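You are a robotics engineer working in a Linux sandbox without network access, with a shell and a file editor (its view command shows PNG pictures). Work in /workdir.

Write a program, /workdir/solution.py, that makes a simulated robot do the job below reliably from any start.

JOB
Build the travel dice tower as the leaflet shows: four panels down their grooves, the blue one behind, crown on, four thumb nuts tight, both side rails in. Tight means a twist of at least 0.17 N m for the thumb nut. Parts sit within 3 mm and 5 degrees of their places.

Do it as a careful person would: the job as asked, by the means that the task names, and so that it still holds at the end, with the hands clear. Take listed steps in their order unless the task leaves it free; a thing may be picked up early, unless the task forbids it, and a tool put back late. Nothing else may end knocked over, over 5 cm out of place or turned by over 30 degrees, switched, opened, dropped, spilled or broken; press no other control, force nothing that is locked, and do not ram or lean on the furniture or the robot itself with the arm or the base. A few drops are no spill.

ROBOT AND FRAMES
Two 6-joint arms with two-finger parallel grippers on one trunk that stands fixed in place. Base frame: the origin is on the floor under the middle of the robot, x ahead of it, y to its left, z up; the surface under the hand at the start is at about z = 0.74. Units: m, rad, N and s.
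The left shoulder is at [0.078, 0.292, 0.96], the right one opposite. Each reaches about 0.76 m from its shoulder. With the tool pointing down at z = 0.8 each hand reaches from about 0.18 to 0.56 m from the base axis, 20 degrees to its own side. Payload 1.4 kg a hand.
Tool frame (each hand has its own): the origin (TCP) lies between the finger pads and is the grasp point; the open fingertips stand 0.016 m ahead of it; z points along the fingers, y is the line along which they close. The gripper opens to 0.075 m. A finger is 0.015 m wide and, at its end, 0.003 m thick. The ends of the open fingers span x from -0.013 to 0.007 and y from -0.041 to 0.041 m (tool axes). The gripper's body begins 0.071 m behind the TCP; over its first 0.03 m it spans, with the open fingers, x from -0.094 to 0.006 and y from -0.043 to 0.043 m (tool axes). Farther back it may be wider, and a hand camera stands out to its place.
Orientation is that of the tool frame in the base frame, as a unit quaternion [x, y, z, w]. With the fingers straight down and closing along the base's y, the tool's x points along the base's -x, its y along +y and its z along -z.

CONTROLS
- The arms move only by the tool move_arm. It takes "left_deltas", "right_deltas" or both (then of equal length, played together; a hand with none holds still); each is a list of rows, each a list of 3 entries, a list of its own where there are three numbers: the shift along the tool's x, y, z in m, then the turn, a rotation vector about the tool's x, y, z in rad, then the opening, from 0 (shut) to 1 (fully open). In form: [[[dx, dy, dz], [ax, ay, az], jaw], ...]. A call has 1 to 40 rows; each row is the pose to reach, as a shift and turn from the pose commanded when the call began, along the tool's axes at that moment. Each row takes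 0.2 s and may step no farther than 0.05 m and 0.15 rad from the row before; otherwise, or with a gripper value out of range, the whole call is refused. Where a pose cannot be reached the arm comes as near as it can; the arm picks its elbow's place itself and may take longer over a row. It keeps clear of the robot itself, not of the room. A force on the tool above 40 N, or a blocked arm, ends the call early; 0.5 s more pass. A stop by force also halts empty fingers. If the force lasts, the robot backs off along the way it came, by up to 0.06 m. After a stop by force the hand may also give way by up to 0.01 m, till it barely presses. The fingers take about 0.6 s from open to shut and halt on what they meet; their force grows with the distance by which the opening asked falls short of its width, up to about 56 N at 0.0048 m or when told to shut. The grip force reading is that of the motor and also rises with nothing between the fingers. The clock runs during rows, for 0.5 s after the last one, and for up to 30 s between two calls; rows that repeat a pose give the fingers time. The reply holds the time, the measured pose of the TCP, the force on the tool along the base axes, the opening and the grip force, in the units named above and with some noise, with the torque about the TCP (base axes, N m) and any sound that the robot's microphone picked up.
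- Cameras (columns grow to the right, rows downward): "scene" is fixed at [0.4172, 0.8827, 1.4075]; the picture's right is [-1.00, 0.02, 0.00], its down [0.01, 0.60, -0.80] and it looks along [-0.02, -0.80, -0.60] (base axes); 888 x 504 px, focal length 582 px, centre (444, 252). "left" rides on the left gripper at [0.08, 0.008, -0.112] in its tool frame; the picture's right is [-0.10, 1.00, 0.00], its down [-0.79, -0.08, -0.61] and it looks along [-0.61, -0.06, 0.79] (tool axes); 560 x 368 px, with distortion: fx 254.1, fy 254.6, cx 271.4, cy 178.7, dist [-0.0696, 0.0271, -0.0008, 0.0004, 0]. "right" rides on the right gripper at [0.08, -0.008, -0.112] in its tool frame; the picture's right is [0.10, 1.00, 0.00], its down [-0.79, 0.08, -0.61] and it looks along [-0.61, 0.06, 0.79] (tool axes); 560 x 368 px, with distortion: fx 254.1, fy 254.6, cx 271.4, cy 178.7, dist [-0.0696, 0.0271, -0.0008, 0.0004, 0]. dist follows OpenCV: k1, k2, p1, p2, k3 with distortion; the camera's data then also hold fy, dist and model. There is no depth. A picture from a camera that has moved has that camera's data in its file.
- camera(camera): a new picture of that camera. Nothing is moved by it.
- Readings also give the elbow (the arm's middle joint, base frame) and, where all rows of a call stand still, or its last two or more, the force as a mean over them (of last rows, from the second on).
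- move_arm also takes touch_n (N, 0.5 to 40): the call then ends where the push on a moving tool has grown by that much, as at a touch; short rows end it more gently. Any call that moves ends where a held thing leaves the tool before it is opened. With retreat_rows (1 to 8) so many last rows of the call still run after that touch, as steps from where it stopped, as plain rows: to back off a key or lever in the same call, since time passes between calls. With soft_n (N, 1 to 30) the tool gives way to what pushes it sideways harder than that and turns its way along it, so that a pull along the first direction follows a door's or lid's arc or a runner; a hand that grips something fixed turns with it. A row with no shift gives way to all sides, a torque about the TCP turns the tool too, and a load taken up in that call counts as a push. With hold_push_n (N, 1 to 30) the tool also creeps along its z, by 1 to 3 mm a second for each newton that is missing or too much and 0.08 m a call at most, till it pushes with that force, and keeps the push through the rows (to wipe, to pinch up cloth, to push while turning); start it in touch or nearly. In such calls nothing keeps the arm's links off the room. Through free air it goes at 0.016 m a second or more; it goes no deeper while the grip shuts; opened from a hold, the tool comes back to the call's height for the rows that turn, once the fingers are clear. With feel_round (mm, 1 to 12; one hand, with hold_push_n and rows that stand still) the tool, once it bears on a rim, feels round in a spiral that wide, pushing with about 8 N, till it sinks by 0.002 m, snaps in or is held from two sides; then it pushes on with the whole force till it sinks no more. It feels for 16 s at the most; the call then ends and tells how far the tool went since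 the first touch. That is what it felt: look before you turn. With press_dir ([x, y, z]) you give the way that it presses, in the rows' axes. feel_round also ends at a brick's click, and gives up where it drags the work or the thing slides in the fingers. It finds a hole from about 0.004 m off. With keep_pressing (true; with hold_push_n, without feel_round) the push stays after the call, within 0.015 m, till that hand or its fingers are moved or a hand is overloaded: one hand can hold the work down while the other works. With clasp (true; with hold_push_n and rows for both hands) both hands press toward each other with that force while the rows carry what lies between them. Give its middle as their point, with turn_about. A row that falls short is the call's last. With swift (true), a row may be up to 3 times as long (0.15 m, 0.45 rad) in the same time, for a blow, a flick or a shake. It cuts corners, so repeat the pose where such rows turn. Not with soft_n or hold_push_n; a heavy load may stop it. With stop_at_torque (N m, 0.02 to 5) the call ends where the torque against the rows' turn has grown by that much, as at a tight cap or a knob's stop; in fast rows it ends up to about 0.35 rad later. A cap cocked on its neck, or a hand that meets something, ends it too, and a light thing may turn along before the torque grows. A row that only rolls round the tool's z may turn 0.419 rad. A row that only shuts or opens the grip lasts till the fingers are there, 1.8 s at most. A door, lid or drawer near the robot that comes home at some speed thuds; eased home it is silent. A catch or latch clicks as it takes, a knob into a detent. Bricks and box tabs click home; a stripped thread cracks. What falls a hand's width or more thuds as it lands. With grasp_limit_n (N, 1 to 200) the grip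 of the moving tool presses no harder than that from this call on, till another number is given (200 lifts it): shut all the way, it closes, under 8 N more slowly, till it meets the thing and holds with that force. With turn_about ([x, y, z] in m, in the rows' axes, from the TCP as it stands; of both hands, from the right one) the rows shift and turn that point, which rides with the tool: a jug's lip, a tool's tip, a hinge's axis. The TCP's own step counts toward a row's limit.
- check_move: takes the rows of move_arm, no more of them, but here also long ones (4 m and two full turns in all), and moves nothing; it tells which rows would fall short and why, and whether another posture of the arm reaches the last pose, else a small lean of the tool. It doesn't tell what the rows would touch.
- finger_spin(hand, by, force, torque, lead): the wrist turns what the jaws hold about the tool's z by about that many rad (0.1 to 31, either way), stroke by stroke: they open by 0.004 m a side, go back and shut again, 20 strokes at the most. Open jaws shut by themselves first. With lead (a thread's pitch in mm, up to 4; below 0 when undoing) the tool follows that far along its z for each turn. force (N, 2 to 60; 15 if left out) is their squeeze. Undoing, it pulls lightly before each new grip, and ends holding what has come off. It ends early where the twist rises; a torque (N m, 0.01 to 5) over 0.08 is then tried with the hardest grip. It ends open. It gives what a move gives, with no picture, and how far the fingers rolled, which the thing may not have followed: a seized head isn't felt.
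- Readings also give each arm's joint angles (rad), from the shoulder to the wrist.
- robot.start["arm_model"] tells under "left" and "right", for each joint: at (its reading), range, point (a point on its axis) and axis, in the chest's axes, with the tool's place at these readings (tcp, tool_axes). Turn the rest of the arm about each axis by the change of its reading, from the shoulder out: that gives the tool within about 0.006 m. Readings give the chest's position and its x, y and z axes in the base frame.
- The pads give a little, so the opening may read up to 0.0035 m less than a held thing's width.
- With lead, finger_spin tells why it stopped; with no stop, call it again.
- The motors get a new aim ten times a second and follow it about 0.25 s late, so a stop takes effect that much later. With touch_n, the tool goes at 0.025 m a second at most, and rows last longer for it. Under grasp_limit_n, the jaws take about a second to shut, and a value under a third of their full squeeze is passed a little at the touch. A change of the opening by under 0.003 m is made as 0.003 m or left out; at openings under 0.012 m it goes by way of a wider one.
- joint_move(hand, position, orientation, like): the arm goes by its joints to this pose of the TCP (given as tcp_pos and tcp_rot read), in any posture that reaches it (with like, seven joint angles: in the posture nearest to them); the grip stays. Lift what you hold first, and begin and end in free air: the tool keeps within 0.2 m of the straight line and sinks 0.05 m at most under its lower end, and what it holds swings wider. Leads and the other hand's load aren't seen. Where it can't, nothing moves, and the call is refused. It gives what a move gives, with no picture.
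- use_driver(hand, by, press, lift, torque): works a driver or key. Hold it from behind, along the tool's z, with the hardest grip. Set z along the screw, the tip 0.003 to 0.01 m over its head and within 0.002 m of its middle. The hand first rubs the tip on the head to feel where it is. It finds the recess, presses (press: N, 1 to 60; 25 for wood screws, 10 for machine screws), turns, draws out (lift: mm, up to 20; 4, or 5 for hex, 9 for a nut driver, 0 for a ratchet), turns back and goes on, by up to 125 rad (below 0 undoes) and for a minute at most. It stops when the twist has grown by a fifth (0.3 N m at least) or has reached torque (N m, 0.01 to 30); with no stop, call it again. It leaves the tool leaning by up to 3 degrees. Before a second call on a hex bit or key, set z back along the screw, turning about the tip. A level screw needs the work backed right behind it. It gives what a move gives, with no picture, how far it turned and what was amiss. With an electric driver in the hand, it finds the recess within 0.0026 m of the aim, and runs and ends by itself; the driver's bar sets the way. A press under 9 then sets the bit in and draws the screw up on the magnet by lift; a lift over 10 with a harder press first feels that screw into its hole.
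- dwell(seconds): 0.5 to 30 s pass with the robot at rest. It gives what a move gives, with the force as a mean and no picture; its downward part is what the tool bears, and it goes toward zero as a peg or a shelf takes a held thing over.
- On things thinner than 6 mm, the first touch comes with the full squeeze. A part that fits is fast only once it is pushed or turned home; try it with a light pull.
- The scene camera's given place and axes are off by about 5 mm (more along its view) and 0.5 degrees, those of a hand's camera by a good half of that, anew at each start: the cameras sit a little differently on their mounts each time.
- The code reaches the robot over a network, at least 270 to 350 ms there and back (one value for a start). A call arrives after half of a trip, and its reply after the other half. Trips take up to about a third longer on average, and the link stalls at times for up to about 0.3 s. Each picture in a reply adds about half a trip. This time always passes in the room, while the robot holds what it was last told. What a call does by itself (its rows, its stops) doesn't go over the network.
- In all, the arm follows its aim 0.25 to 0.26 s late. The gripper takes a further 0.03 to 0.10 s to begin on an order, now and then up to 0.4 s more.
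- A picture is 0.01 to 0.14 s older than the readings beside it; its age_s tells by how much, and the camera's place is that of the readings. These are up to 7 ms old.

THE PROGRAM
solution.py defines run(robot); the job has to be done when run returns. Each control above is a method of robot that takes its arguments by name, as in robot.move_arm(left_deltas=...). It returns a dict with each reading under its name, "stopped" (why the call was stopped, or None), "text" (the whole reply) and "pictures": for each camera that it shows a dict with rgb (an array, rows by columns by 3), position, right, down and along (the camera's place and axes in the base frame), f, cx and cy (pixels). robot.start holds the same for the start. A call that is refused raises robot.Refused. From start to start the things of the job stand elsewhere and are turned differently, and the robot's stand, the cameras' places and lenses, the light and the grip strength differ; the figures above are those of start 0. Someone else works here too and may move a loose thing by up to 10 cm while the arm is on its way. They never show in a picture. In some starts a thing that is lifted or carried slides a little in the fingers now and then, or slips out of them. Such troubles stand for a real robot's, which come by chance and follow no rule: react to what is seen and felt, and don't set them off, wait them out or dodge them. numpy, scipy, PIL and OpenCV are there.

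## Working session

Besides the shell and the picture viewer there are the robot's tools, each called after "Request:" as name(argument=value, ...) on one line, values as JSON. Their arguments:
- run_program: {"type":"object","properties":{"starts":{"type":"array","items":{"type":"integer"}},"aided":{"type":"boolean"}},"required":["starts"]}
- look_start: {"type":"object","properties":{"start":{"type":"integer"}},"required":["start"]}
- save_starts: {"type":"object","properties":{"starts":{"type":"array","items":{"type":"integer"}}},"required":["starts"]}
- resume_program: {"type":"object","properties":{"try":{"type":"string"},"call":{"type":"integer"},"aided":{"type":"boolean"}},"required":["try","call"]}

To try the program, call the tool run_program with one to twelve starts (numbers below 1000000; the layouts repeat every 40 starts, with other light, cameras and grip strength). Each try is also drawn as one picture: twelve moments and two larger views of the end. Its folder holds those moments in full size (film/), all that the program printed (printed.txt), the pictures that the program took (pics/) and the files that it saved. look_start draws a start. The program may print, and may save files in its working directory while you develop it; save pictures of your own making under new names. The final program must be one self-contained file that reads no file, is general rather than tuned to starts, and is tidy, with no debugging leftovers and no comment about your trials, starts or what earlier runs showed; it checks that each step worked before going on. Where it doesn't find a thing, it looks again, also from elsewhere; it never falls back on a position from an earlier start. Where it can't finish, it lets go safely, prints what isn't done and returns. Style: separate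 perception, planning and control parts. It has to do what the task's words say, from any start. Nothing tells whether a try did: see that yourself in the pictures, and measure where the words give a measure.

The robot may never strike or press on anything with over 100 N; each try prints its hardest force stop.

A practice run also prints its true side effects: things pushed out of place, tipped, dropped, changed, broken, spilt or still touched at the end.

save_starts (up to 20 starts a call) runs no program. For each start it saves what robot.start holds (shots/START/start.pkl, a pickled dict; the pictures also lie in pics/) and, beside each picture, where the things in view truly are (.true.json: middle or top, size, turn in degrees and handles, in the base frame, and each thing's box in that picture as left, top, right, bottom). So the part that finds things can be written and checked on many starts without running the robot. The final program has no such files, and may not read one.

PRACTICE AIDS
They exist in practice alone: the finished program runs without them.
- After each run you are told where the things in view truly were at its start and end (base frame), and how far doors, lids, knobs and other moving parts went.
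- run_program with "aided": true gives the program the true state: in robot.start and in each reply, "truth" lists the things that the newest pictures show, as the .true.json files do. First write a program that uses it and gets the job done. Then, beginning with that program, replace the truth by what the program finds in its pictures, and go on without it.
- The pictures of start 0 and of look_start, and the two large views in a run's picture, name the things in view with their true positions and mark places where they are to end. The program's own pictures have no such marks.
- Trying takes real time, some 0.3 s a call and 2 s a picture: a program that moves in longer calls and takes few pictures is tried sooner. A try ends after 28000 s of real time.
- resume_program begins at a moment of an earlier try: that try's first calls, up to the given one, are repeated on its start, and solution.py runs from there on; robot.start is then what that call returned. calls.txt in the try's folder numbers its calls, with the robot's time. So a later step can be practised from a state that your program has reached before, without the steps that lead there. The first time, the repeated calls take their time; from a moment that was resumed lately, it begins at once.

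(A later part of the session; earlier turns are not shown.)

```bash
cd /workdir; cat src/80_job.py
```

```text
# ======================================================================
# The job
# ======================================================================

NUDGED = (sd6(3, 0.1, 0.05, 1.5),)
SHOVED = NUDGED + (sd6(12, 0.1, 0.05, 6),)
SLID = (sd_in_pads(3, 3), sd_in_pads(8, 9))


def disc(centre, radius, height):
    P = lattice(span(-1, 1, 7), span(-1, 1, 7), [0])
    return P[np.linalg.norm(P, axis=1) < 1.1] * radius + (centre[0], centre[1], height)


class Builder:
    """The steps of the job and the skills that they share."""

    def __init__(self, robot):
        self.world = World(robot.start)
        self.arms = Arms(robot, self.world)
        self.start_pictures = robot.start['pictures']

    # -- looking

    def look(self, hand, *names, wider=NUDGED):
        """Takes a picture and corrects the poses of these things; tells for each whether it was seen."""
        view = self.world.view(hand, self.arms.picture(hand))
        return [self.world.recognise(view, name, SLID if self.world.things[name].parent in SIDE else wider) for name in names]

    def face(self, hand, groups, distances, unlike=(), **wishes):
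        """Takes a hand to where its camera sees these groups of points."""
        for attempt in range(2):
            for q in choose_view(self.world, hand, groups, distances, unlike, **wishes):
                if np.array_equal(q, self.world.q[hand]) or self.arms.travel(hand, q, jaw=OPENING):
                    return self.world.camera(hand)[0][:3, 3]
            if attempt or self.holding(OTHER[hand]):
                raise Trouble(f'the {hand} hand finds no place to look from')
            self.arms.park(OTHER[hand])

    def holding(self, hand):
        return next((name for name in self.world.known() if self.world.things[name].parent == hand), None)

    def inspect(self, hand, name, also=(), before=(), unlike=(), wider=NUDGED, tries=3):
        """Looks at a thing from one place after another, until it is seen."""
        eyes, size = list(unlike), self.world.things[name].shape.radius
        for _ in range(tries):
            eyes.append(self.face(hand, [marks_of(self.world, name)], (0.17 + 0.6 * size, 0.22 + size), eyes))
            if self.look(hand, *before, name, *also, wider=wider)[len(before)]:
                return True
        return False

    def find(self, hand, name, centre, reach, shape=None):
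        """Searches the table round a point for one of the big things."""
        world, eyes = self.world, []
        for attempt in range(7):
            spot = np.array(centre) + world.rng.uniform(-0.08, 0.08, 2) * (attempt > 0)
            eyes.append(self.face(hand, [disc(spot, 0.15, TABLE + 0.03)], (0.33, 0.45), eyes[-2:]))
            view = world.view(hand, self.arms.picture(hand))
            for seen in world.scan(view, name, centre, reach, TABLE, shape)[:1]:
                if seen.merit() > 0.52:
                    world.adopt(hand, name, seen, TABLE)
                    if name == 'stand':
                        for panel in PANELS:
                            world.put(panel, 'stand', IN_STAND[panel], sd6(0.5, 0.2, 0.5, 0.3))
                    if self.inspect(hand, name, unlike=eyes[-1:], wider=SHOVED, tries=2):
                        return
                    for wrong in [name] + list(PANELS) * (name == 'stand'):
                        world.forget(wrong)
        raise Trouble(f'the {name} was not found')

    # -- the first look round

    def learn_cameras(self):
        for hand in SIDE:
            picture = self.start_pictures[hand]
            for attempt in range(4):
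                if self.world.learn_mount(hand, picture):
                    break
                self.arms.slide(hand, shift(0, 0.03 * SIDE[hand], 0) @ self.world.pose(hand) @ turn('z', 0.2))
                picture = self.arms.picture(hand)
            self.world.view(hand, picture)

    def survey(self):
        world = self.world
        if 'tray' not in world.known():
            self.find('right', 'tray', (0.44, -0.28), 0.2)
        if 'stand' not in world.known():
            self.find('left', 'stand', (0.41, 0.3), 0.2, stand_shape(PANELS[:3]))
        self.arms.park('right')
        middle = (world.pose('stand')[:2, 3] + world.pose('tray')[:2, 3]) / 2
        if 'frame' not in world.known():
            self.find('left', 'frame', middle, 0.2)
        self.arms.park('left')
        if not self.inspect('right', 'frame', also=['tray', 'stand'], wider=SHOVED):
            world.forget('frame')
            raise Trouble('the frame is not where it was seen')
        self.find_parts()
        self.arms.park('right')
        front = min(apply(world.pose(name), world.things[name].shape.corners)[:, 0].min() for name in ('stand', 'tray'))
        strip = lattice(front - span(0, 0.13, 5), middle[1] + span(-0.1, 0.1, 5), [TABLE + MM])
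        eyes = []
        while len(eyes) < 3 and (not eyes or world.table_edge > max(front - 0.07, 0.22)):
            eyes.append(self.face('left', [strip], (0.26, 0.34), eyes))
            self.look('left', 'frame', 'stand', 'tray')
            world.find_table_edge(world.latest['left'], front, middle[1])

    def find_parts(self):
        """Searches the tray for the crown, the rails and the nuts whose places are not known."""
        world, eyes = self.world, []
        tray = world.pose('tray')
        for attempt in range(8):
            if all(name in world.known() for name in ('crown',) + RAILS + NUTS):
                return
            spot = apply(tray, world.rng.uniform(-0.08, 0.08, 3) * (attempt > 0))
            eyes.append(self.face('right', [disc(spot, 0.12 if attempt < 2 else 0.07, TABLE + 0.02)], (0.24, 0.32), eyes[-2:]))
            self.look('right', 'tray')
            for names in (('crown',), NUTS, RAILS):
                self.spot_parts(world.latest['right'], names, tray[:2, 3], 0.15, TABLE + TRAY_FLOOR * MM)
        raise Trouble('not all parts were found in the tray')

    def spot_parts(self, view, names, centre, reach, height):
        """Takes what a view shows of like parts, at places that are not taken, as the missing ones."""
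        world = self.world
        missing = [name for name in names if name not in world.known()]
        for seen in world.scan(view, missing[0], centre, reach, height, keep=4 + 2 * len(names)) if missing else []:
            shape = world.things[names[0]].shape
            P = apply(world.camera(view.hand)[0] @ seen.C, shape.points * (0.8, 0.8, 0) + shape.middle)
            taken = Solid(b for name in world.known() for b in world.things[name].shape.placed(world.pose(name)))
            good = seen.merit() > (0.45 if names[0] in NUTS else 0.66) and seen.colour > 0.6
            if missing and good and (taken.distance(P) < 0.5 * MM).mean() < 0.05:
                world.adopt(view.hand, missing.pop(0), seen, height)

    # -- taking and letting go

    def stand_off(self, hand, T):
        """Joint readings a little back from a tool pose."""
        poses = np.array([shift(0, 0, up) @ T @ shift(0, 0, -back) for up, back in
                          [(0.012, 0.045), (0.005, 0.04), (0.03, 0.02), (0.042, 0.0), (0.0, 0.03)]])
        q, slack = self.world.joints_for(hand, poses)
        return q[np.minimum(slack, SPARE_REACH / 2).argmax()]

    def take(self, hand, name, grip):
        """Looks at a thing from just above, goes down on it and shuts the fingers."""
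        world, arms, kind = self.world, self.arms, kind_of(name)
        planned, holder = world.pose(name), world.things[name].parent
        arms.go(hand, self.stand_off(hand, planned @ grip), jaw=OPENING)
        seen = self.look(hand, *[holder] * bool(holder), name)
        if not any(seen) or apart(planned, world.pose(name))[0] > 0.012:
            raise Trouble(f'the {name} is not where it was')
        T = world.pose(name) @ grip
        arms.slide(hand, T @ shift(0, 0, -0.03), jaw=WIDTH[kind] + MARGIN[kind])
        arms.sync(hand)
        arms.slide(hand, T @ shift(0, 0, -0.01), step=7 * MM)
        arms.settle(hand, T, within=1.2 * MM)
        width = arms.grip(hand, 0)
        print('gripped', name, width, untwist(inv(T) @ world.pose(hand)))
        if not -4 * MM < width - WIDTH[kind] < 2.5 * MM:
            self.let_go(hand)
            raise Trouble(f'the fingers missed the {name}')
        world.put(name, hand, self.between_pads(world.relative(name, hand), grip), sd_in_pads(1.5, 1.2))

    @staticmethod
    def between_pads(held, grip):
        """A thing's pose in the tool, squared up and centred as the pads make it."""
        off = untwist(held @ grip)
        return twist(off * [1, 0, 1, 0, 1, 0]) @ inv(grip)

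    def let_go(self, hand):
        """Opens the fingers a little and draws the hand back."""
        world, arms = self.world, self.arms
        arms.grip(hand, min(world.opening[hand] + RELEASE, OPENING))
        arms.slide(hand, world.chain(hand, self.stand_off(hand, arms.target(hand)))[6])

    # -- the frame

    def place_frame(self):
        """Carries the empty frame to where both hands reach it."""
        world = self.world
        goal = choose_frame_place(world)
        for _ in range(8):
            distance, angle = apart(world.pose('frame'), goal)
            if distance < 7 * MM and angle < 0.06:
                return
            way = frame_way(world, goal)
            hand, grip, count = choose_frame_grip(world, way)
            if hand is None:
                raise Trouble('the frame is out of reach')
            self.arms.park(OTHER[hand])
            self.take(hand, 'frame', grip)
            self.carry_frame(hand, way[:count])
            if not self.inspect(hand, 'frame', also=['stand', 'tray'], wider=SHOVED):
                raise Trouble('the frame is not where it was put')
        raise Trouble('the frame does not get to its place')

    def carry_frame(self, hand, way):
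        world, arms = self.world, self.arms
        grip, unloaded = inv(world.things['frame'].T), arms.lag[hand]
        raised = shift(0, 0, 9 * MM) @ arms.target(hand)
        for _ in range(4):
            arms.slide(hand, raised, step=4 * MM)
            arms.sync(hand)
            print('lift', untwist(inv(raised) @ world.pose(hand)), untwist(arms.lag[hand]), arms.reply[hand + '_force'])
        arms.follow(hand, shift(0, 0, 9 * MM) @ way @ grip)
        print('carried', untwist(inv(way[-1]) @ world.pose('frame')))
        arms.sync(hand)
        arms.slide(hand, shift(0, 0, 5 * MM) @ way[-1] @ grip, step=3 * MM)
        arms.lag[hand] = unloaded
        arms.slide(hand, way[-1] @ grip, step=3 * MM)
        print('down', untwist(inv(way[-1]) @ world.pose('frame')))
        T = world.pose('frame')
        world.put('frame', None, flat(T[0, 3], T[1, 3], TABLE, yaw_of(T)), sd6(3, 0.2, 0.05, 1.5))
        self.let_go(hand)

    # -- parts on their way to the frame

    def fetch(self, hand, name, seat):
        """Takes and lifts a part, unless the hand has it already, and tells its way into its seat."""
        world, arms = self.world, self.arms
        frame = world.pose('frame')[None]
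        if self.holding(hand) != name:
            plan = rate_plans(world, hand, name, seat, frame)[1][0]
            if plan is None:
                raise Trouble(f'the {name} is out of reach')
            self.take(hand, name, plan[0])
            arms.slide(hand, shift(0, 0, 0.035) @ arms.target(hand), step=6 * MM)
            arms.sync(hand)
            self.look(hand, name)
        return rate_plans(world, hand, name, seat, frame, inv(world.relative(name, hand)))[1][0][1]

    def tool_for(self, hand, name, T):
        """The tool's pose that gives a held part this pose in the frame."""
        return self.world.pose('frame') @ T @ inv(self.world.relative(name, hand))

    def watch(self, hand, way):
        """Measures a held part against the frame with both cameras; tells whether that is sure enough."""
        world, name = self.world, way.name
        seen = np.array([self.look(eye, 'frame', name) for eye in (OTHER[hand], hand)], bool)
        doubt = max(world.doubt(name, 'frame', (s * way.half * MM, 0, 0)) for s in (-1, 1))
        print('watch', way.values(world.relative(name, 'frame')), 'doubt %.2f' % (1000 * doubt))
        return seen.any(0).all() and doubt < 1.1 * MM

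    def present(self, hand, way):
        """Brings a held part near its seat, and the other hand to where it sees both."""
        world, name, eyes = self.world, way.name, []
        q = world.joints_for(hand, np.array([self.tool_for(hand, name, T) for T in way.passes()]))[0]
        self.arms.go(hand, q[1])
        mouth = apply(world.pose('frame') @ way.seat, (0, 0, way.depth * MM))
        for _ in range(3):
            groups = [marks_of(world, 'frame', mouth), marks_of(world, name, mouth)]
            eyes.append(self.face(OTHER[hand], groups, (0.17, 0.25), eyes, partner=q, steep=0.3))
            if self.watch(hand, way):
                return self.arms.sync(hand)
        raise Trouble(f'the {name} cannot be seen well enough over the frame')

    def steer(self, hand, way, *rows):
        """Takes a held part through rows of Entry values; tells where it has got to."""
        self.arms.follow(hand, [self.tool_for(hand, way.name, way.pose(*row)) for row in rows])
        at = way.values(self.world.relative(way.name, 'frame'))
        print('steer', np.array(rows[-1]), '->', at, self.arms.reply[hand + '_force'])
        return at

    def poise(self, hand, way, values, within=1.2 * MM):
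        self.arms.settle(hand, self.tool_for(hand, way.name, way.pose(*values)), way.half * MM * 2, within, 5 * MM)

    def seat_part(self, hand, name, seat, insert):
        """Puts a part in its seat by the given skill, which tells whether it went in."""
        world = self.world
        if world.things[name].parent != 'frame':
            way = self.fetch(hand, name, seat)
            self.present(hand, way)
            if not insert(hand, way):
                self.withdraw(hand, way)
                raise Trouble(f'the {name} did not go in')
            world.put(name, 'frame', way.seat, sd6(0.4, 2, 0.3, 0.3))
            self.let_go(hand)
        self.check_seated(hand, name, seat)

    def withdraw(self, hand, way):
        height = way.values(self.world.relative(way.name, 'frame'))[2]
        self.arms.slide(hand, shift(0, 0, (12 - min(height, 0)) * MM) @ self.world.pose(hand), step=5 * MM)
        self.arms.sync(hand)

    def check_seated(self, hand, name, seat):
        world = self.world
        seen = [self.look(eye, 'frame', name, wider=())[1] for eye in SIDE]
        if not any(seen) and not self.inspect(hand, name, before=['frame'], wider=()):
            raise Trouble(f'the {name} is not seen in its place')
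        T = world.relative(name, 'frame')
        print('seated', untwist(inv(seat) @ T))
        if np.linalg.norm(T[:3, 3] - seat[:3, 3]) > 2.5 * MM or tilt_of(T) > 0.05:
            raise Trouble(f'the {name} is not home')

    def lower_home(self, hand, way, reach):
        """Lets a part that has entered down into its seat, as far as the fingers have room."""
        lifts = np.arange(0, 30, 2)
        tools = shift(0, 0, lifts * MM) @ way.seat @ inv(self.world.relative(way.name, hand))
        short = lifts[np.argmax(finger_room(self.world, way.name, tools) > 0)]
        goal, height = (short or -4) - way.depth, way.values(self.world.relative(way.name, 'frame'))[2]
        while height > goal + 6:
            low = max(goal, height - 55)
            before, height = height, self.steer(hand, way, *[(reach, 0, h) for h in np.arange(low, height, 5)[::-1]])[2]
            if height > before - 2:
                return False
        return True

    # -- the skills for each kind of part

    def insert_panel(self, hand, way):
        """One corner of the foot is swept along a post till it slips into the groove; then the other sinks in."""
        self.arms.slide(hand, self.tool_for(hand, way.name, way.pose(*OVER_GROOVE)), step=5 * MM)
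        self.arms.sync(hand)
        self.watch(hand, way)
        self.poise(hand, way, (31, -2, -4, 0.1, 0.16))
        at = self.steer(hand, way, *np.linspace((31, -2, -4, 0.1, 0.16), (38.5, -2, -4, 0.1, 0.16), 5))
        inside, last = min(at[0] + 2.4, 38.5), (38.5, -2, -4, 0.1, 0.16)
        for sweep in (5, -6, 8, -9):
            far, pressed = (41, sweep, -4, 0.1, 0.16), (43.5, 0, -4, 0.1, 0.08)
            at, last = self.steer(hand, way, *np.linspace(last, far, 9), *np.linspace(far, pressed, 7)), pressed
            if at[0] > inside:
                break
        else:
            return False
        self.steer(hand, way, *np.linspace(pressed, (43.5, 0, -4, 0.1, 0), 4),
                   *[(43.5 - k / 5, 0, -4 - k / 3, 0.1 - k / 150, 0.025 * math.sin(k * math.pi / 3)) for k in range(1, 13)],
                   *np.linspace((41, 0, -8, 0.02, 0), (40, 0, -16, 0, 0), 4))
        for swing in (0.04, 0.07, None):
            at = way.values(self.world.relative(way.name, 'frame'))
            if at[2] + 79 * at[3] < -8:
                return self.lower_home(hand, way, PANEL_HALF)
            if swing:
                self.steer(hand, way, *[(42, 0, -12 - k / 4, 0, swing * math.sin(k * math.pi / 4)) for k in range(1, 17)])
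        return False

    def insert_crown(self, hand, way):
        """The crown circles a little as it sinks onto the studs' points."""
        self.poise(hand, way, (0, 0, 4))
        self.watch(hand, way)
        self.poise(hand, way, (0, 0, 3), 0.8 * MM)
        for radius in (1.5, 3, 4.5):
            t = np.arange(1, 19)
            wide = radius * np.minimum(1, np.minimum(t, 18 - t) / 4)
            at = self.steer(hand, way, *np.column_stack([wide * np.cos(t), wide * np.sin(t), 2 - 0.55 * t, 0 * t, 0.008 * wide * np.sin(0.6 * t)]))
            if at[2] < -4.5:
                return self.lower_home(hand, way, 0)
        return False

    def insert_rail(self, hand, way):
        """One end of the rail goes into the slot and along to its end; then the other sinks in."""
        self.arms.slide(hand, self.tool_for(hand, way.name, way.pose(46, 0, 7, 0.06)), step=5 * MM)
        self.arms.sync(hand)
        self.watch(hand, way)
        self.poise(hand, way, (46, 0, 3, 0.06))
        for swing in (1.5, 3, 4.5):
            self.steer(hand, way, *[(46, swing * math.sin(k * math.pi / 3), 2 - 0.65 * k, 0.06) for k in range(1, 13)])
            at = self.steer(hand, way, *[(min(46 + k, 51), 0, -6 - k / 4, max(0.06 - 0.007 * k, -0.01), 0.012 * swing * math.sin(k * math.pi / 3))
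                                         for k in range(1, 13)], (48, 0, -10), (48, 0, -10))
            if max(at[2], at[2] + 96 * at[3]) < -3:
                return True
        return False

    def steps(self):
        def part(hand, name, seat, insert):
            return f'fit the {name}', lambda: self.seat_part(hand, name, seat, insert)
        return ([('learn the cameras', self.learn_cameras), ('find the kit', self.survey), ('set the frame', self.place_frame)]
                + [part('left', name, PANEL_SEAT[name], self.insert_panel) for name in PANELS]
                + [part('right', 'crown', CROWN_SEAT, self.insert_crown)]
                + [part('right', name, seat, self.insert_rail) for name, seat in zip(RAILS, RAIL_SEATS)])

    def insist(self, title, step):
        for attempt in range(4):
            try:
                step()
                return True
            except Trouble as trouble:
                print(f'{title}: {trouble}', loud=True)
        return False


def run(robot):
    builder = Builder(robot)
    for title, step in builder.steps():
        step()
```

```bash
cd /workdir; cat src/10_geometry.py src/20_arm.py src/30_shapes.py
```

```text
"""Builds the travel dice tower with two soft arms and their hand cameras.

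Geometry    poses, the arms' kinematics and the shapes of the parts
Perception  fits those shapes to pictures and learns the arms' errors from them
Planning    chooses the frame's place, grips, view points and free paths
Control     moves the arms
The job     the leaflet's steps, each checked before the next
"""
import itertools
import math

import cv2
import numpy as np
from scipy.sparse.csgraph import dijkstra
from scipy.spatial.transform import Rotation

# ======================================================================
# Geometry
# ======================================================================

MM = 0.001
TABLE = 0.74


def rot(v):
    return cv2.Rodrigues(np.asarray(v, float))[0]


def rotvec(R):
    v = np.array([R[2, 1] - R[1, 2], R[0, 2] - R[2, 0], R[1, 0] - R[0, 1]]) / 2
    sine, cosine = np.linalg.norm(v), (np.trace(R) - 1) / 2
    if cosine < -0.99:
        return cv2.Rodrigues(np.ascontiguousarray(R))[0].ravel()
    return v * (math.atan2(sine, cosine) / sine if sine > 1e-9 else 1.0)


def pose(R=None, p=(0, 0, 0)):
    T = np.eye(4)
    if R is not None:
        T[:3, :3] = R
    T[:3, 3] = p
    return T


def shift(x=0.0, y=0.0, z=0.0):
    """A translation; arrays give a stack of them."""
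    x, y, z = np.broadcast_arrays(x, y, z)
    T = np.tile(np.eye(4), x.shape + (1, 1))
    T[..., 0, 3], T[..., 1, 3], T[..., 2, 3] = x, y, z
    return T


def turn(axis, angle):
    """A turn about 'x', 'y' or 'z'; an array of angles gives a stack of them."""
    i, j = {'x': (1, 2), 'y': (2, 0), 'z': (0, 1)}[axis]
    T = np.tile(np.eye(4), np.shape(angle) + (1, 1))
    T[..., i, i] = T[..., j, j] = np.cos(angle)
    T[..., j, i] = np.sin(angle)
    T[..., i, j] = -np.sin(angle)
    return T


def flat(x, y, z, yaw):
    return shift(x, y, z) @ turn('z', yaw)


def yaw_of(T):
    return math.atan2(T[1, 0], T[0, 0])


def tilt_of(T):
    return math.acos(np.clip(T[2, 2], -1, 1))


def inv(T):
    out = np.zeros_like(T)
    out[..., :3, :3] = np.swapaxes(T[..., :3, :3], -1, -2)
    out[..., :3, 3] = -(out[..., :3, :3] @ T[..., :3, 3:])[..., 0]
    out[..., 3, 3] = 1
    return out


def apply(T, P):
    """Points (n, 3) moved by a pose or by a stack of poses."""
    P = np.asarray(P, float)
    return P @ np.swapaxes(T[..., :3, :3], -1, -2) + (T[..., None, :3, 3] if P.ndim > 1 else T[..., :3, 3])


def twist(x):
    return pose(rot(x[3:]), x[:3])


def untwist(T):
    return np.r_[T[:3, 3], rotvec(T[:3, :3])]


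def adjoint(T):
    R = T[:3, :3]
    return np.block([[R, np.cross(T[:3, 3], R.T).T], [np.zeros((3, 3)), R]])


def apart(A, B):
    """Distance and angle between two poses."""
    d = untwist(inv(A) @ B)
    return np.linalg.norm(d[:3]), np.linalg.norm(d[3:])


def between(A, B, count):
    """Poses on the straight way from A (left out) to B."""
    d = untwist(inv(A) @ B)
    return [A @ twist(d * k / count) for k in range(1, count + 1)]


def through(poses, step, angle):
    """Poses along straight ways from the first of these to the last, no farther apart than told."""
    way = []
    for A, B in zip(poses, poses[1:]):
        way += between(A, B, max(1, math.ceil(np.max(apart(A, B) / np.array([step, angle])))))
    return way


def wrap(angle, period=2 * math.pi):
    return (angle + period / 2) % period - period / 2


def ramp(x, low, high):
    return np.clip((x - low) / (high - low), 0, 1)


def lattice(*axes):
    return np.column_stack([a.ravel() for a in np.meshgrid(*axes, indexing='ij')]).astype(float)


# ---------------------------------------------------------------------- arms

SIDE = {'left': 1.0, 'right': -1.0}
OTHER = {'left': 'right', 'right': 'left'}
OPENING = 0.075
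JOINT_RANGE = np.array([[-2.583, 3.019], [-1.536, 2.059], [0.035, 3.054],
                        [-1.536, 1.536], [0.035, 3.107], [-2.059, 2.059]])
JOINT_AXIS = 'zyyyxz'
UPPER_ARM, FOREARM, STRAIGHT_ELBOW = 0.264, math.hypot(0.245, 0.06), math.atan2(0.06, 0.245)
DOWN = np.diag([-1.0, 1.0, -1.0, 1.0])
FLANGE = shift(-0.044, 0, -0.1663) @ DOWN
# link, mass and its middle in that link
MASSES = [(1, 1.5, (0, 0, 0.13)), (2, 1.0, (0.12, 0, 0.05)), (3, 0.45, (0, 0, -0.05)),
          (4, 0.4, (-0.02, 0, -0.01)), (5, 0.75, (-0.045, 0, -0.07))]


def joint_signs(hand):
    s = SIDE[hand]
    return np.array([-s, 1, 1, 1, s, s])


def shoulder(hand):
    return shift(0.06, 0.3 * SIDE[hand], 0.96)


def links(hand, q, base=None):
    """The six links' poses and the tool's, for one set of joint angles or a stack."""
    a = (np.asarray(q) - [0, 0, math.pi / 2, math.pi / 2, math.pi / 2, 0]) * joint_signs(hand)
    steps = [(0, 0, 0), (0.02, 0, 0), (0, 0, 0.264), (0.245, 0, 0.06), (0, 0, -0.074), (0, 0, 0)]
    T, out = shoulder(hand) if base is None else base, []
    for k, step in enumerate(steps):
        T = T @ pose(None, step) @ turn(JOINT_AXIS[k], a[..., k])
        out.append(T)
    return out + [T @ FLANGE]


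def joint_axes(hand, chain):
    return [s * T[..., :3, 'xyz'.index(axis)] for T, axis, s in zip(chain, JOINT_AXIS, joint_signs(hand))]


def gravity_torques(hand, q):
    chain = links(hand, q)
    axes = joint_axes(hand, chain)
    torque = np.zeros(np.shape(q))
    for link, mass, middle in MASSES:
        p = apply(chain[link], middle)
        for j in range(1, link + 1):
            d = p - chain[j][..., :3, 3]
            torque[..., j] += 9.81 * mass * (d[..., 0] * axes[j][..., 1] - d[..., 1] * axes[j][..., 0])
    return torque


def slack_of(q):
    """How much farther the arm could go (m) before it is stretched out or a joint is at its end."""
    span = np.sqrt(UPPER_ARM ** 2 + FOREARM ** 2 + 2 * UPPER_ARM * FOREARM * np.cos(q[..., 2] - STRAIGHT_ELBOW))
    room = np.minimum(q - JOINT_RANGE[:, 0], JOINT_RANGE[:, 1] - q).min(-1)
    return np.minimum(UPPER_ARM + FOREARM - span, 0.15 * room)


def solve_joints(hand, T):
    """Joint angles for tool poses, and the reach that is left over (m; below 0: out of reach)."""
    s = SIDE[hand]
    w = (T @ inv(FLANGE))[..., :3, 3] - shoulder(hand)[:3, 3]
    swing = np.arctan2(w[..., 1], w[..., 0])
    M = turn('z', -swing) @ T @ DOWN
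    pitch = np.arctan2(M[..., 0, 2], M[..., 2, 2])
    lean = np.arcsin(np.clip(-M[..., 1, 2], -1, 1))
    roll = np.arctan2(M[..., 1, 0], M[..., 1, 1])
    r = np.hypot(w[..., 0], w[..., 1]) - 0.02 + 0.074 * np.sin(pitch)
    h = w[..., 2] + 0.074 * np.cos(pitch)
    bend = np.arccos(np.clip((r * r + h * h - UPPER_ARM ** 2 - FOREARM ** 2) / (2 * UPPER_ARM * FOREARM), -1, 1))
    lift = np.arctan2(r, h) - np.arctan2(FOREARM * np.sin(bend), UPPER_ARM + FOREARM * np.cos(bend))
    elbow = bend + STRAIGHT_ELBOW
    q = np.stack([-s * swing, lift, elbow, pitch - lift - elbow + math.pi, math.pi / 2 + s * lean, s * roll], -1)
    return q, np.minimum(UPPER_ARM + FOREARM - np.hypot(r, h), slack_of(q))


def hand_down(yaw, pitch):
    """A tool pointing down; with pitch > 0 its wrist leans toward its camera's side."""
    return turn('z', yaw) @ DOWN @ turn('y', -np.asarray(pitch))


def hand_balls(opening):
    """Balls (x, y, z, radius in the tool frame) that cover the gripper and its camera."""
    balls = []
    for s in (-1, 1):
        for x, out, z, r in [(1, 2, 13, 3), (-7, 2, 12, 3), (2, 3, 3, 4), (-10, 3, 3, 4), (0, 5, -12, 6),
                             (-17, 5, -12, 6), (0, 8, -32, 9), (-28, 8, -32, 9), (-2, 14, -55, 14), (-48, 12, -55, 13)]:
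            balls.append((x, s * (opening / MM / 2 + out), z, r))
        balls += [(x, s * 27, -90, 21) for x in (-12, -44, -76)]
    balls += [(-12, 0, -90, 21), (-76, 0, -90, 21), (-44, 0, -125, 42), (-44, 0, -170, 42),
              (30, 0, -125, 16), (88, 0, -122, 33)]
    return np.array(balls) * MM


def arm_balls(chain, tool_balls):
    """Middles and radii of balls over the whole arm, for a stack of link poses."""
    middles = [apply(chain[1], [(0, 0, z) for z in (0.16, 0.21, 0.264)]),
               apply(chain[2], [(x, 0, 0.06) for x in (0.06, 0.12, 0.18, 0.245)]),
               apply(chain[3], [(0.03, 0, -0.074), (-0.03, 0, -0.074)]),
               apply(chain[6], tool_balls[:, :3])]
    return np.concatenate(middles, -2), np.r_[np.full(9, 0.045), tool_balls[:, 3]]


# ---------------------------------------------------------------------- shapes

def box(x, y, z, T=None):
    """A box from its spans in mm, as (pose of its middle, half sizes)."""
    low, high = np.sort(np.array([x, y, z], float) * MM).T
    middle = pose(None, (low + high) / 2)
    return (middle if T is None else T @ middle), (high - low) / 2


class Solid:
    """A union of boxes."""

    def __init__(self, boxes):
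        self.boxes = list(boxes)
        self.into = inv(np.array([b[0] for b in self.boxes]).reshape(-1, 4, 4))
        self.half = np.array([b[1] for b in self.boxes]).reshape(-1, 1, 3)

    def placed(self, T):
        return [(T @ middle, half) for middle, half in self.boxes]

    def distance(self, P):
        d = np.abs(apply(self.into, P.reshape(-1, 3))) - self.half
        d = np.linalg.norm(np.maximum(d, 0), axis=2) + np.minimum(d.max(2), 0)
        return d.min(0, initial=1.0).reshape(P.shape[:-1])

    def hides(self, eye, P):
        origin = apply(self.into, eye[None])
        way = apply(self.into, P) - origin
        way[np.abs(way) < 1e-9] = 1e-9
        half = self.half - 0.05 * MM
        a, b = (-half - origin) / way, (half - origin) / way
        enter, leave = np.minimum(a, b).max(2), np.maximum(a, b).min(2)
        end = 1 - 0.4 * MM / np.linalg.norm(P - eye, axis=1)
        return ((enter < leave) & (enter < end) & (leave > 0)).any(0)


class Shape(Solid):
    """A solid with what a camera sees of it: points on its edges, and patches of known colour.

    Lines, rings and rods are in mm. `core` boxes hide things but show no edges of their own.
    """

    def __init__(self, boxes=(), core=(), lines=(), rings=(), rods=(), patches=(), step=3.0):
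        super().__init__(list(boxes) + list(core))
        self.step, self.rods = step * MM, np.array(rods, float) * MM
        self.patches = [(colour, np.asarray(P, float) * MM, gain) for colour, P, gain in patches]
        edges = [self._box_edge(T, half, axis, u, v) for T, half in boxes
                 for axis in range(3) for u in (-1, 1) for v in (-1, 1)]
        for line in lines:
            line = np.array(line, float) * MM
            edges += [self._line(a, b) for a, b in zip(line, line[1:])]
        for x, y, z, radius in rings:
            t = np.linspace(0, 2 * math.pi, max(10, int(6 * radius / step)), endpoint=False)
            edges.append((np.column_stack([x + radius * np.cos(t), y + radius * np.sin(t), z + 0 * t]) * MM,
                          np.column_stack([-np.sin(t), np.cos(t), 0 * t])))
        self.points, self.tangents = (np.vstack(a) for a in zip(*edges))
        self.corners = lattice(*zip(self.points.min(0), self.points.max(0)))
        self.middle = self.corners.mean(0)
        self.extent = self.corners[-1] - self.middle
        self.radius = np.linalg.norm(self.extent)

    def _line(self, a, b):
        length = np.linalg.norm(b - a)
        n = max(2, int(length / self.step))
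        return a + np.outer((np.arange(n) + 0.5) / n, b - a), np.tile((b - a) / length, (n, 1))

    def _box_edge(self, T, half, axis, u, v):
        """One edge of a box, without the stretches where another box goes on flush."""
        i, j = (axis + 1) % 3, (axis + 2) % 3
        U, V, along = u * T[:3, i], v * T[:3, j], T[:3, axis] * half[axis]
        middle = T[:3, 3] + U * half[i] + V * half[j]
        P, D = self._line(middle - along, middle + along)
        beside, above, across = (self.distance(P + 0.2 * MM * d) < 0 for d in (U - V, V - U, U + V))
        real = ~(beside | above | across) | ((beside ^ above) & across)
        return P[real], D[real]

    def edges(self, eye):
        """Edge points and their directions, with the rods' outlines as seen from the eye."""
        P, D = [self.points], [self.tangents]
        for x, y, radius, low, high in self.rods:
            toward = math.atan2(eye[1] - y, eye[0] - x)
            graze = math.acos(min(1, radius / max(math.hypot(eye[0] - x, eye[1] - y), 1e-6)))
            for a in (toward - graze, toward + graze):
                u, v = x + radius * math.cos(a), y + radius * math.sin(a)
                points, tangents = self._line(np.array([u, v, low]), np.array([u, v, high]))
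                P.append(points)
                D.append(tangents)
        return np.vstack(P), np.vstack(D)


# The kit's measures in mm. Every part has its origin under its middle; the frame's x points to the felt.
TOWER_X, POST, POST_TOP, STUD_TOP, BASE_TOP, PANEL_TOP = -54.5, 45.0, 154.5, 174.0, 18.0, 152.0
SLOT_X, SLOT_Y, SLOT_FLOOR = 53.2, 44.75, 12.0
PANEL_HALF, CROWN_HALF, CROWN_HEIGHT, CROWN_HOLE = 39.5, 59.0, 12.0, 31.0
NUT_RADIUS, NUT_HEIGHT, RAIL_HALF, RAIL_HEIGHT, TRAY_FLOOR = 11.55, 15.0, 48.0, 30.0, 6.0
STUDS = [(TOWER_X + u * POST, v * POST) for u in (-1, 1) for v in (-1, 1)]
PANELS = ('yellow', 'red', 'blue', 'clear')
NUTS = ('nut 1', 'nut 2', 'nut 3', 'nut 4')
RAILS = ('rail 1', 'rail 2')
PANEL_HEIGHT = {'yellow': 102.0, 'red': 134.0, 'blue': 134.0, 'clear': 134.0}
PANEL_RAMP = {'yellow': 44.2, 'red': 107.5}


def mm_pose(x, y, z, degrees=0):
    return flat(x * MM, y * MM, z * MM, math.radians(degrees))


IN_STAND = {'yellow': mm_pose(-58, -30, 8) @ turn('x', 0.035), 'red': mm_pose(58, 55, 8) @ turn('x', 0.035),
            'blue': mm_pose(-58, 55, 8), 'clear': mm_pose(58, -30, 8)}
PANEL_SEAT = {'yellow': mm_pose(TOWER_X + POST, 0, PANEL_TOP - 102, -90),
              'red': mm_pose(TOWER_X - POST, 0, PANEL_TOP - 134, 90),
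              'blue': mm_pose(TOWER_X, POST, PANEL_TOP - 134),
              'clear': mm_pose(TOWER_X, -POST, PANEL_TOP - 134, 180)}
CROWN_SEAT = mm_pose(TOWER_X, 0, POST_TOP)
NUT_SEATS = [mm_pose(x, y, POST_TOP + CROWN_HEIGHT) for x, y in STUDS]
RAIL_SEATS = [mm_pose(SLOT_X, s * SLOT_Y, SLOT_FLOOR) for s in (-1, 1)]


def span(low, high, count):
    return np.linspace(low, high, count)


def frame_shape():
    top = (SLOT_FLOOR, BASE_TOP)
    boxes = [box((-120, 120), (-68.2, 68.2), (0, SLOT_FLOOR)), box((-120, 4.5), (-68.2, 68.2), top),
             box((102, 120), (-68.2, 68.2), top), box((4.5, 102), (-38.7, 38.7), top),
             box((4.5, 102), (50.8, 68.2), top), box((4.5, 102), (-50.8, -68.2), top),
             box((105.9, 114), (-50, 50), (BASE_TOP, 41.3)),
             box((-85, 0), (-33.3, 33.3), (-4, 0), mm_pose(-14.2, 0, 20.6) @ turn('y', 0.33))]
    for u, v in itertools.product((-1, 1), repeat=2):
        post = mm_pose(TOWER_X + u * POST, v * POST, 0)
        for x, y, z in [((-5, 10), (-5, 10), POST_TOP), ((-10, -5), (3, 10), POST_TOP),
                        ((3, 10), (-10, -5), POST_TOP), ((-10, -3), (-10, -3), POST_TOP)] + [((-3, 3), (-10, -5), 52.5)] * (u > 0):
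            boxes.append(box(u * np.array(x), v * np.array(y), (BASE_TOP, z), post))
    felt = [(105.9, -38.1, 21), (-6.8, -38.1, 21), (-6.8, 38.1, 21), (105.9, 38.1, 21)]
    posts = np.vstack([lattice([x - 10.5, x + 10.5], [y + 5 * np.sign(y)], span(40, 150, 3)) for x, y in STUDS])
    studs = [box((x - 2.1, x + 2.1), (y - 2.1, y + 2.1), (POST_TOP, STUD_TOP - 1)) for x, y in STUDS]
    return Shape(boxes, core=studs, lines=[felt], rings=[(x, y, STUD_TOP, 1.6) for x, y in STUDS],
                 rods=[(x, y, 3.05, POST_TOP + 2, STUD_TOP - 3) for x, y in STUDS],
                 patches=[('green', lattice(span(5, 98, 6), span(-31, 31, 5), [21.5]), 0.5),
                          ('green', lattice(span(5, 115, 6), [-52, 52], [21.5]), -0.3),
                          ('wood', posts, 0.05)])


def panel_boxes(name, T=None):
    T = np.eye(4) if T is None else T
    boxes = [box((-PANEL_HALF, PANEL_HALF), (-2.5, 2.5), (0, PANEL_HEIGHT[name]), T)]
    if name in PANEL_RAMP:
        boxes.append(box((-33, 33), (-53, 1), (-3.5, 0), T @ mm_pose(0, -2.5, PANEL_RAMP[name]) @ turn('x', 0.418)))
    return boxes


def panel_faces(name):
    return lattice(span(-33, 33, 5), [0], span(25, PANEL_HEIGHT[name] - 4, 6))


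def panel_shape(name):
    return Shape(panel_boxes(name), patches=[(name, panel_faces(name), 0.3)] * (name != 'clear'), step=2.5)


def stand_shape(filled=()):
    """The stand; while it is looked for, with the coloured panels that it holds."""
    boxes, patches = [box((-115, 115), (-85, 85), (0, 26))], []
    for name in filled:
        boxes += panel_boxes(name, IN_STAND[name])
        patches.append((name, apply(IN_STAND[name], panel_faces(name) * MM) / MM, 0.25))
    slots = [apply(IN_STAND[name], np.array([(-40.5, y, 18), (40.5, y, 18)]) * MM) / MM
             for name in PANELS for y in (-3.2, 3.2)]
    return Shape(boxes, lines=slots, patches=patches)


def tray_shape():
    wall = (TRAY_FLOOR, 13)
    boxes = [box((-140, 140), (-107.5, 107.5), (0, TRAY_FLOOR))]
    for s in (-1, 1):
        boxes += [box((s * 140, s * 134), (-107.5, 107.5), wall), box((-134, 134), (s * 107.5, s * 101.5), wall)]

    def rim(x, y, z):
        return np.vstack([lattice(span(-x, x, 7), [-y, y], [z]), lattice([-x, x], span(-y, y, 6), [z])])
    return Shape(boxes, patches=[('wood', rim(124, 91, 6.5), -0.4), ('plain', rim(152, 120, 0.5), -0.4)], step=4)


def crown_shape():
    o, i, z = CROWN_HALF, CROWN_HOLE, (0, CROWN_HEIGHT)
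    boxes = [box((s * o, s * i), (-o, o), z) for s in (-1, 1)] + [box((-i, i), (s * o, s * i), z) for s in (-1, 1)]
    top = lattice(span(-52, 52, 8), span(-52, 52, 8), [CROWN_HEIGHT - 2])
    return Shape(boxes, rings=[(u * POST, v * POST, CROWN_HEIGHT, 3.4) for u in (-1, 1) for v in (-1, 1)],
                 patches=[('wood', top[np.abs(top[:, :2]).max(1) > 35], 0.2)], step=2.5)


def nut_shape():
    core = [box((-10.9, 10.9), (-2.9, 2.9), (4.1, NUT_HEIGHT - 0.1), turn('z', k * math.pi / 6)) for k in range(6)]
    t = np.arange(8) * math.pi / 4

    def ring(radius, z):
        return np.column_stack([radius * np.cos(t), radius * np.sin(t), np.full(8, z)])
    return Shape(core=core, rings=[(0, 0, NUT_HEIGHT, NUT_RADIUS), (0, 0, NUT_HEIGHT, 3.1), (0, 0, 4, NUT_RADIUS)],
                 rods=[(0, 0, NUT_RADIUS, 5, NUT_HEIGHT - 1)], step=1.5,
                 patches=[('brass', np.vstack([ring(7, 13), ring(7, 8)]), 0.6), ('brass', ring(22, 0), -0.2)])


def rail_shape():
    faces = lattice(span(-44, 44, 6), [0], [10, 18, 26])
    return Shape([box((-RAIL_HALF, RAIL_HALF), (-5, 5), (0, RAIL_HEIGHT))], step=2, patches=[('wood', faces, 0.4)])


def finger_shape():
    """The outline of the fully open fingers as the hand's own camera sees it."""
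    lines = [[(-14.7, 37.5, 5), (-37.55, 37.5, -30)], [(4.89, 38.37, 16), (4.89, 39.57, 16)],
             [(4.89, 41.57, 11), (6, 44.35, -10), (6, 47.22, -18), (8, 53.42, -38)]]
    return Shape(lines=[np.array(line) * (1, s, 1) for line in lines for s in (-1, 1)], step=1)


def gripper_boxes(opening, T):
    """Boxes that hide what lies behind a gripper from the other hand's camera."""
    half = opening / MM / 2
    boxes = [box((-96, 10), (-48, 48), (-68, -210), T), box((10, 115), (-25, 25), (-92, -150), T)]
    for s in (-1, 1):
        for x, out, z in [((-14, 7), 6, (0, 17)), ((-26, 7), 10, (-16, 0)), ((-42, 9), 18, (-38, -16)), ((-60, 11), 30, (-68, -38))]:
            boxes.append(box(x, (s * (half - 0.5), s * (half + out)), z, T))
    return boxes


def gripper_hulls(opening):
    """Corners of convex pieces that cover the gripper in its own camera's picture."""
    tip = [(5, 0, 16), (5, 4, 16), (-10, 0, 13), (-15, 0, 5), (6, 8, -12), (-26, 0, -12)]
    root = [(6, 8, -12), (-26, 0, -12), (-55, 0, -56), (10, 0, -64), (10, 30, -64), (8, 17, -38)]
    fingers = [(np.array(piece) + (0, opening / MM / 2, 0)) * (1, s, 1) for piece in (tip, root) for s in (-1, 1)]
    return [P * MM for P in fingers + [lattice([-94, -30, 12], [-60, 0, 60], [-62, -100])]]
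```

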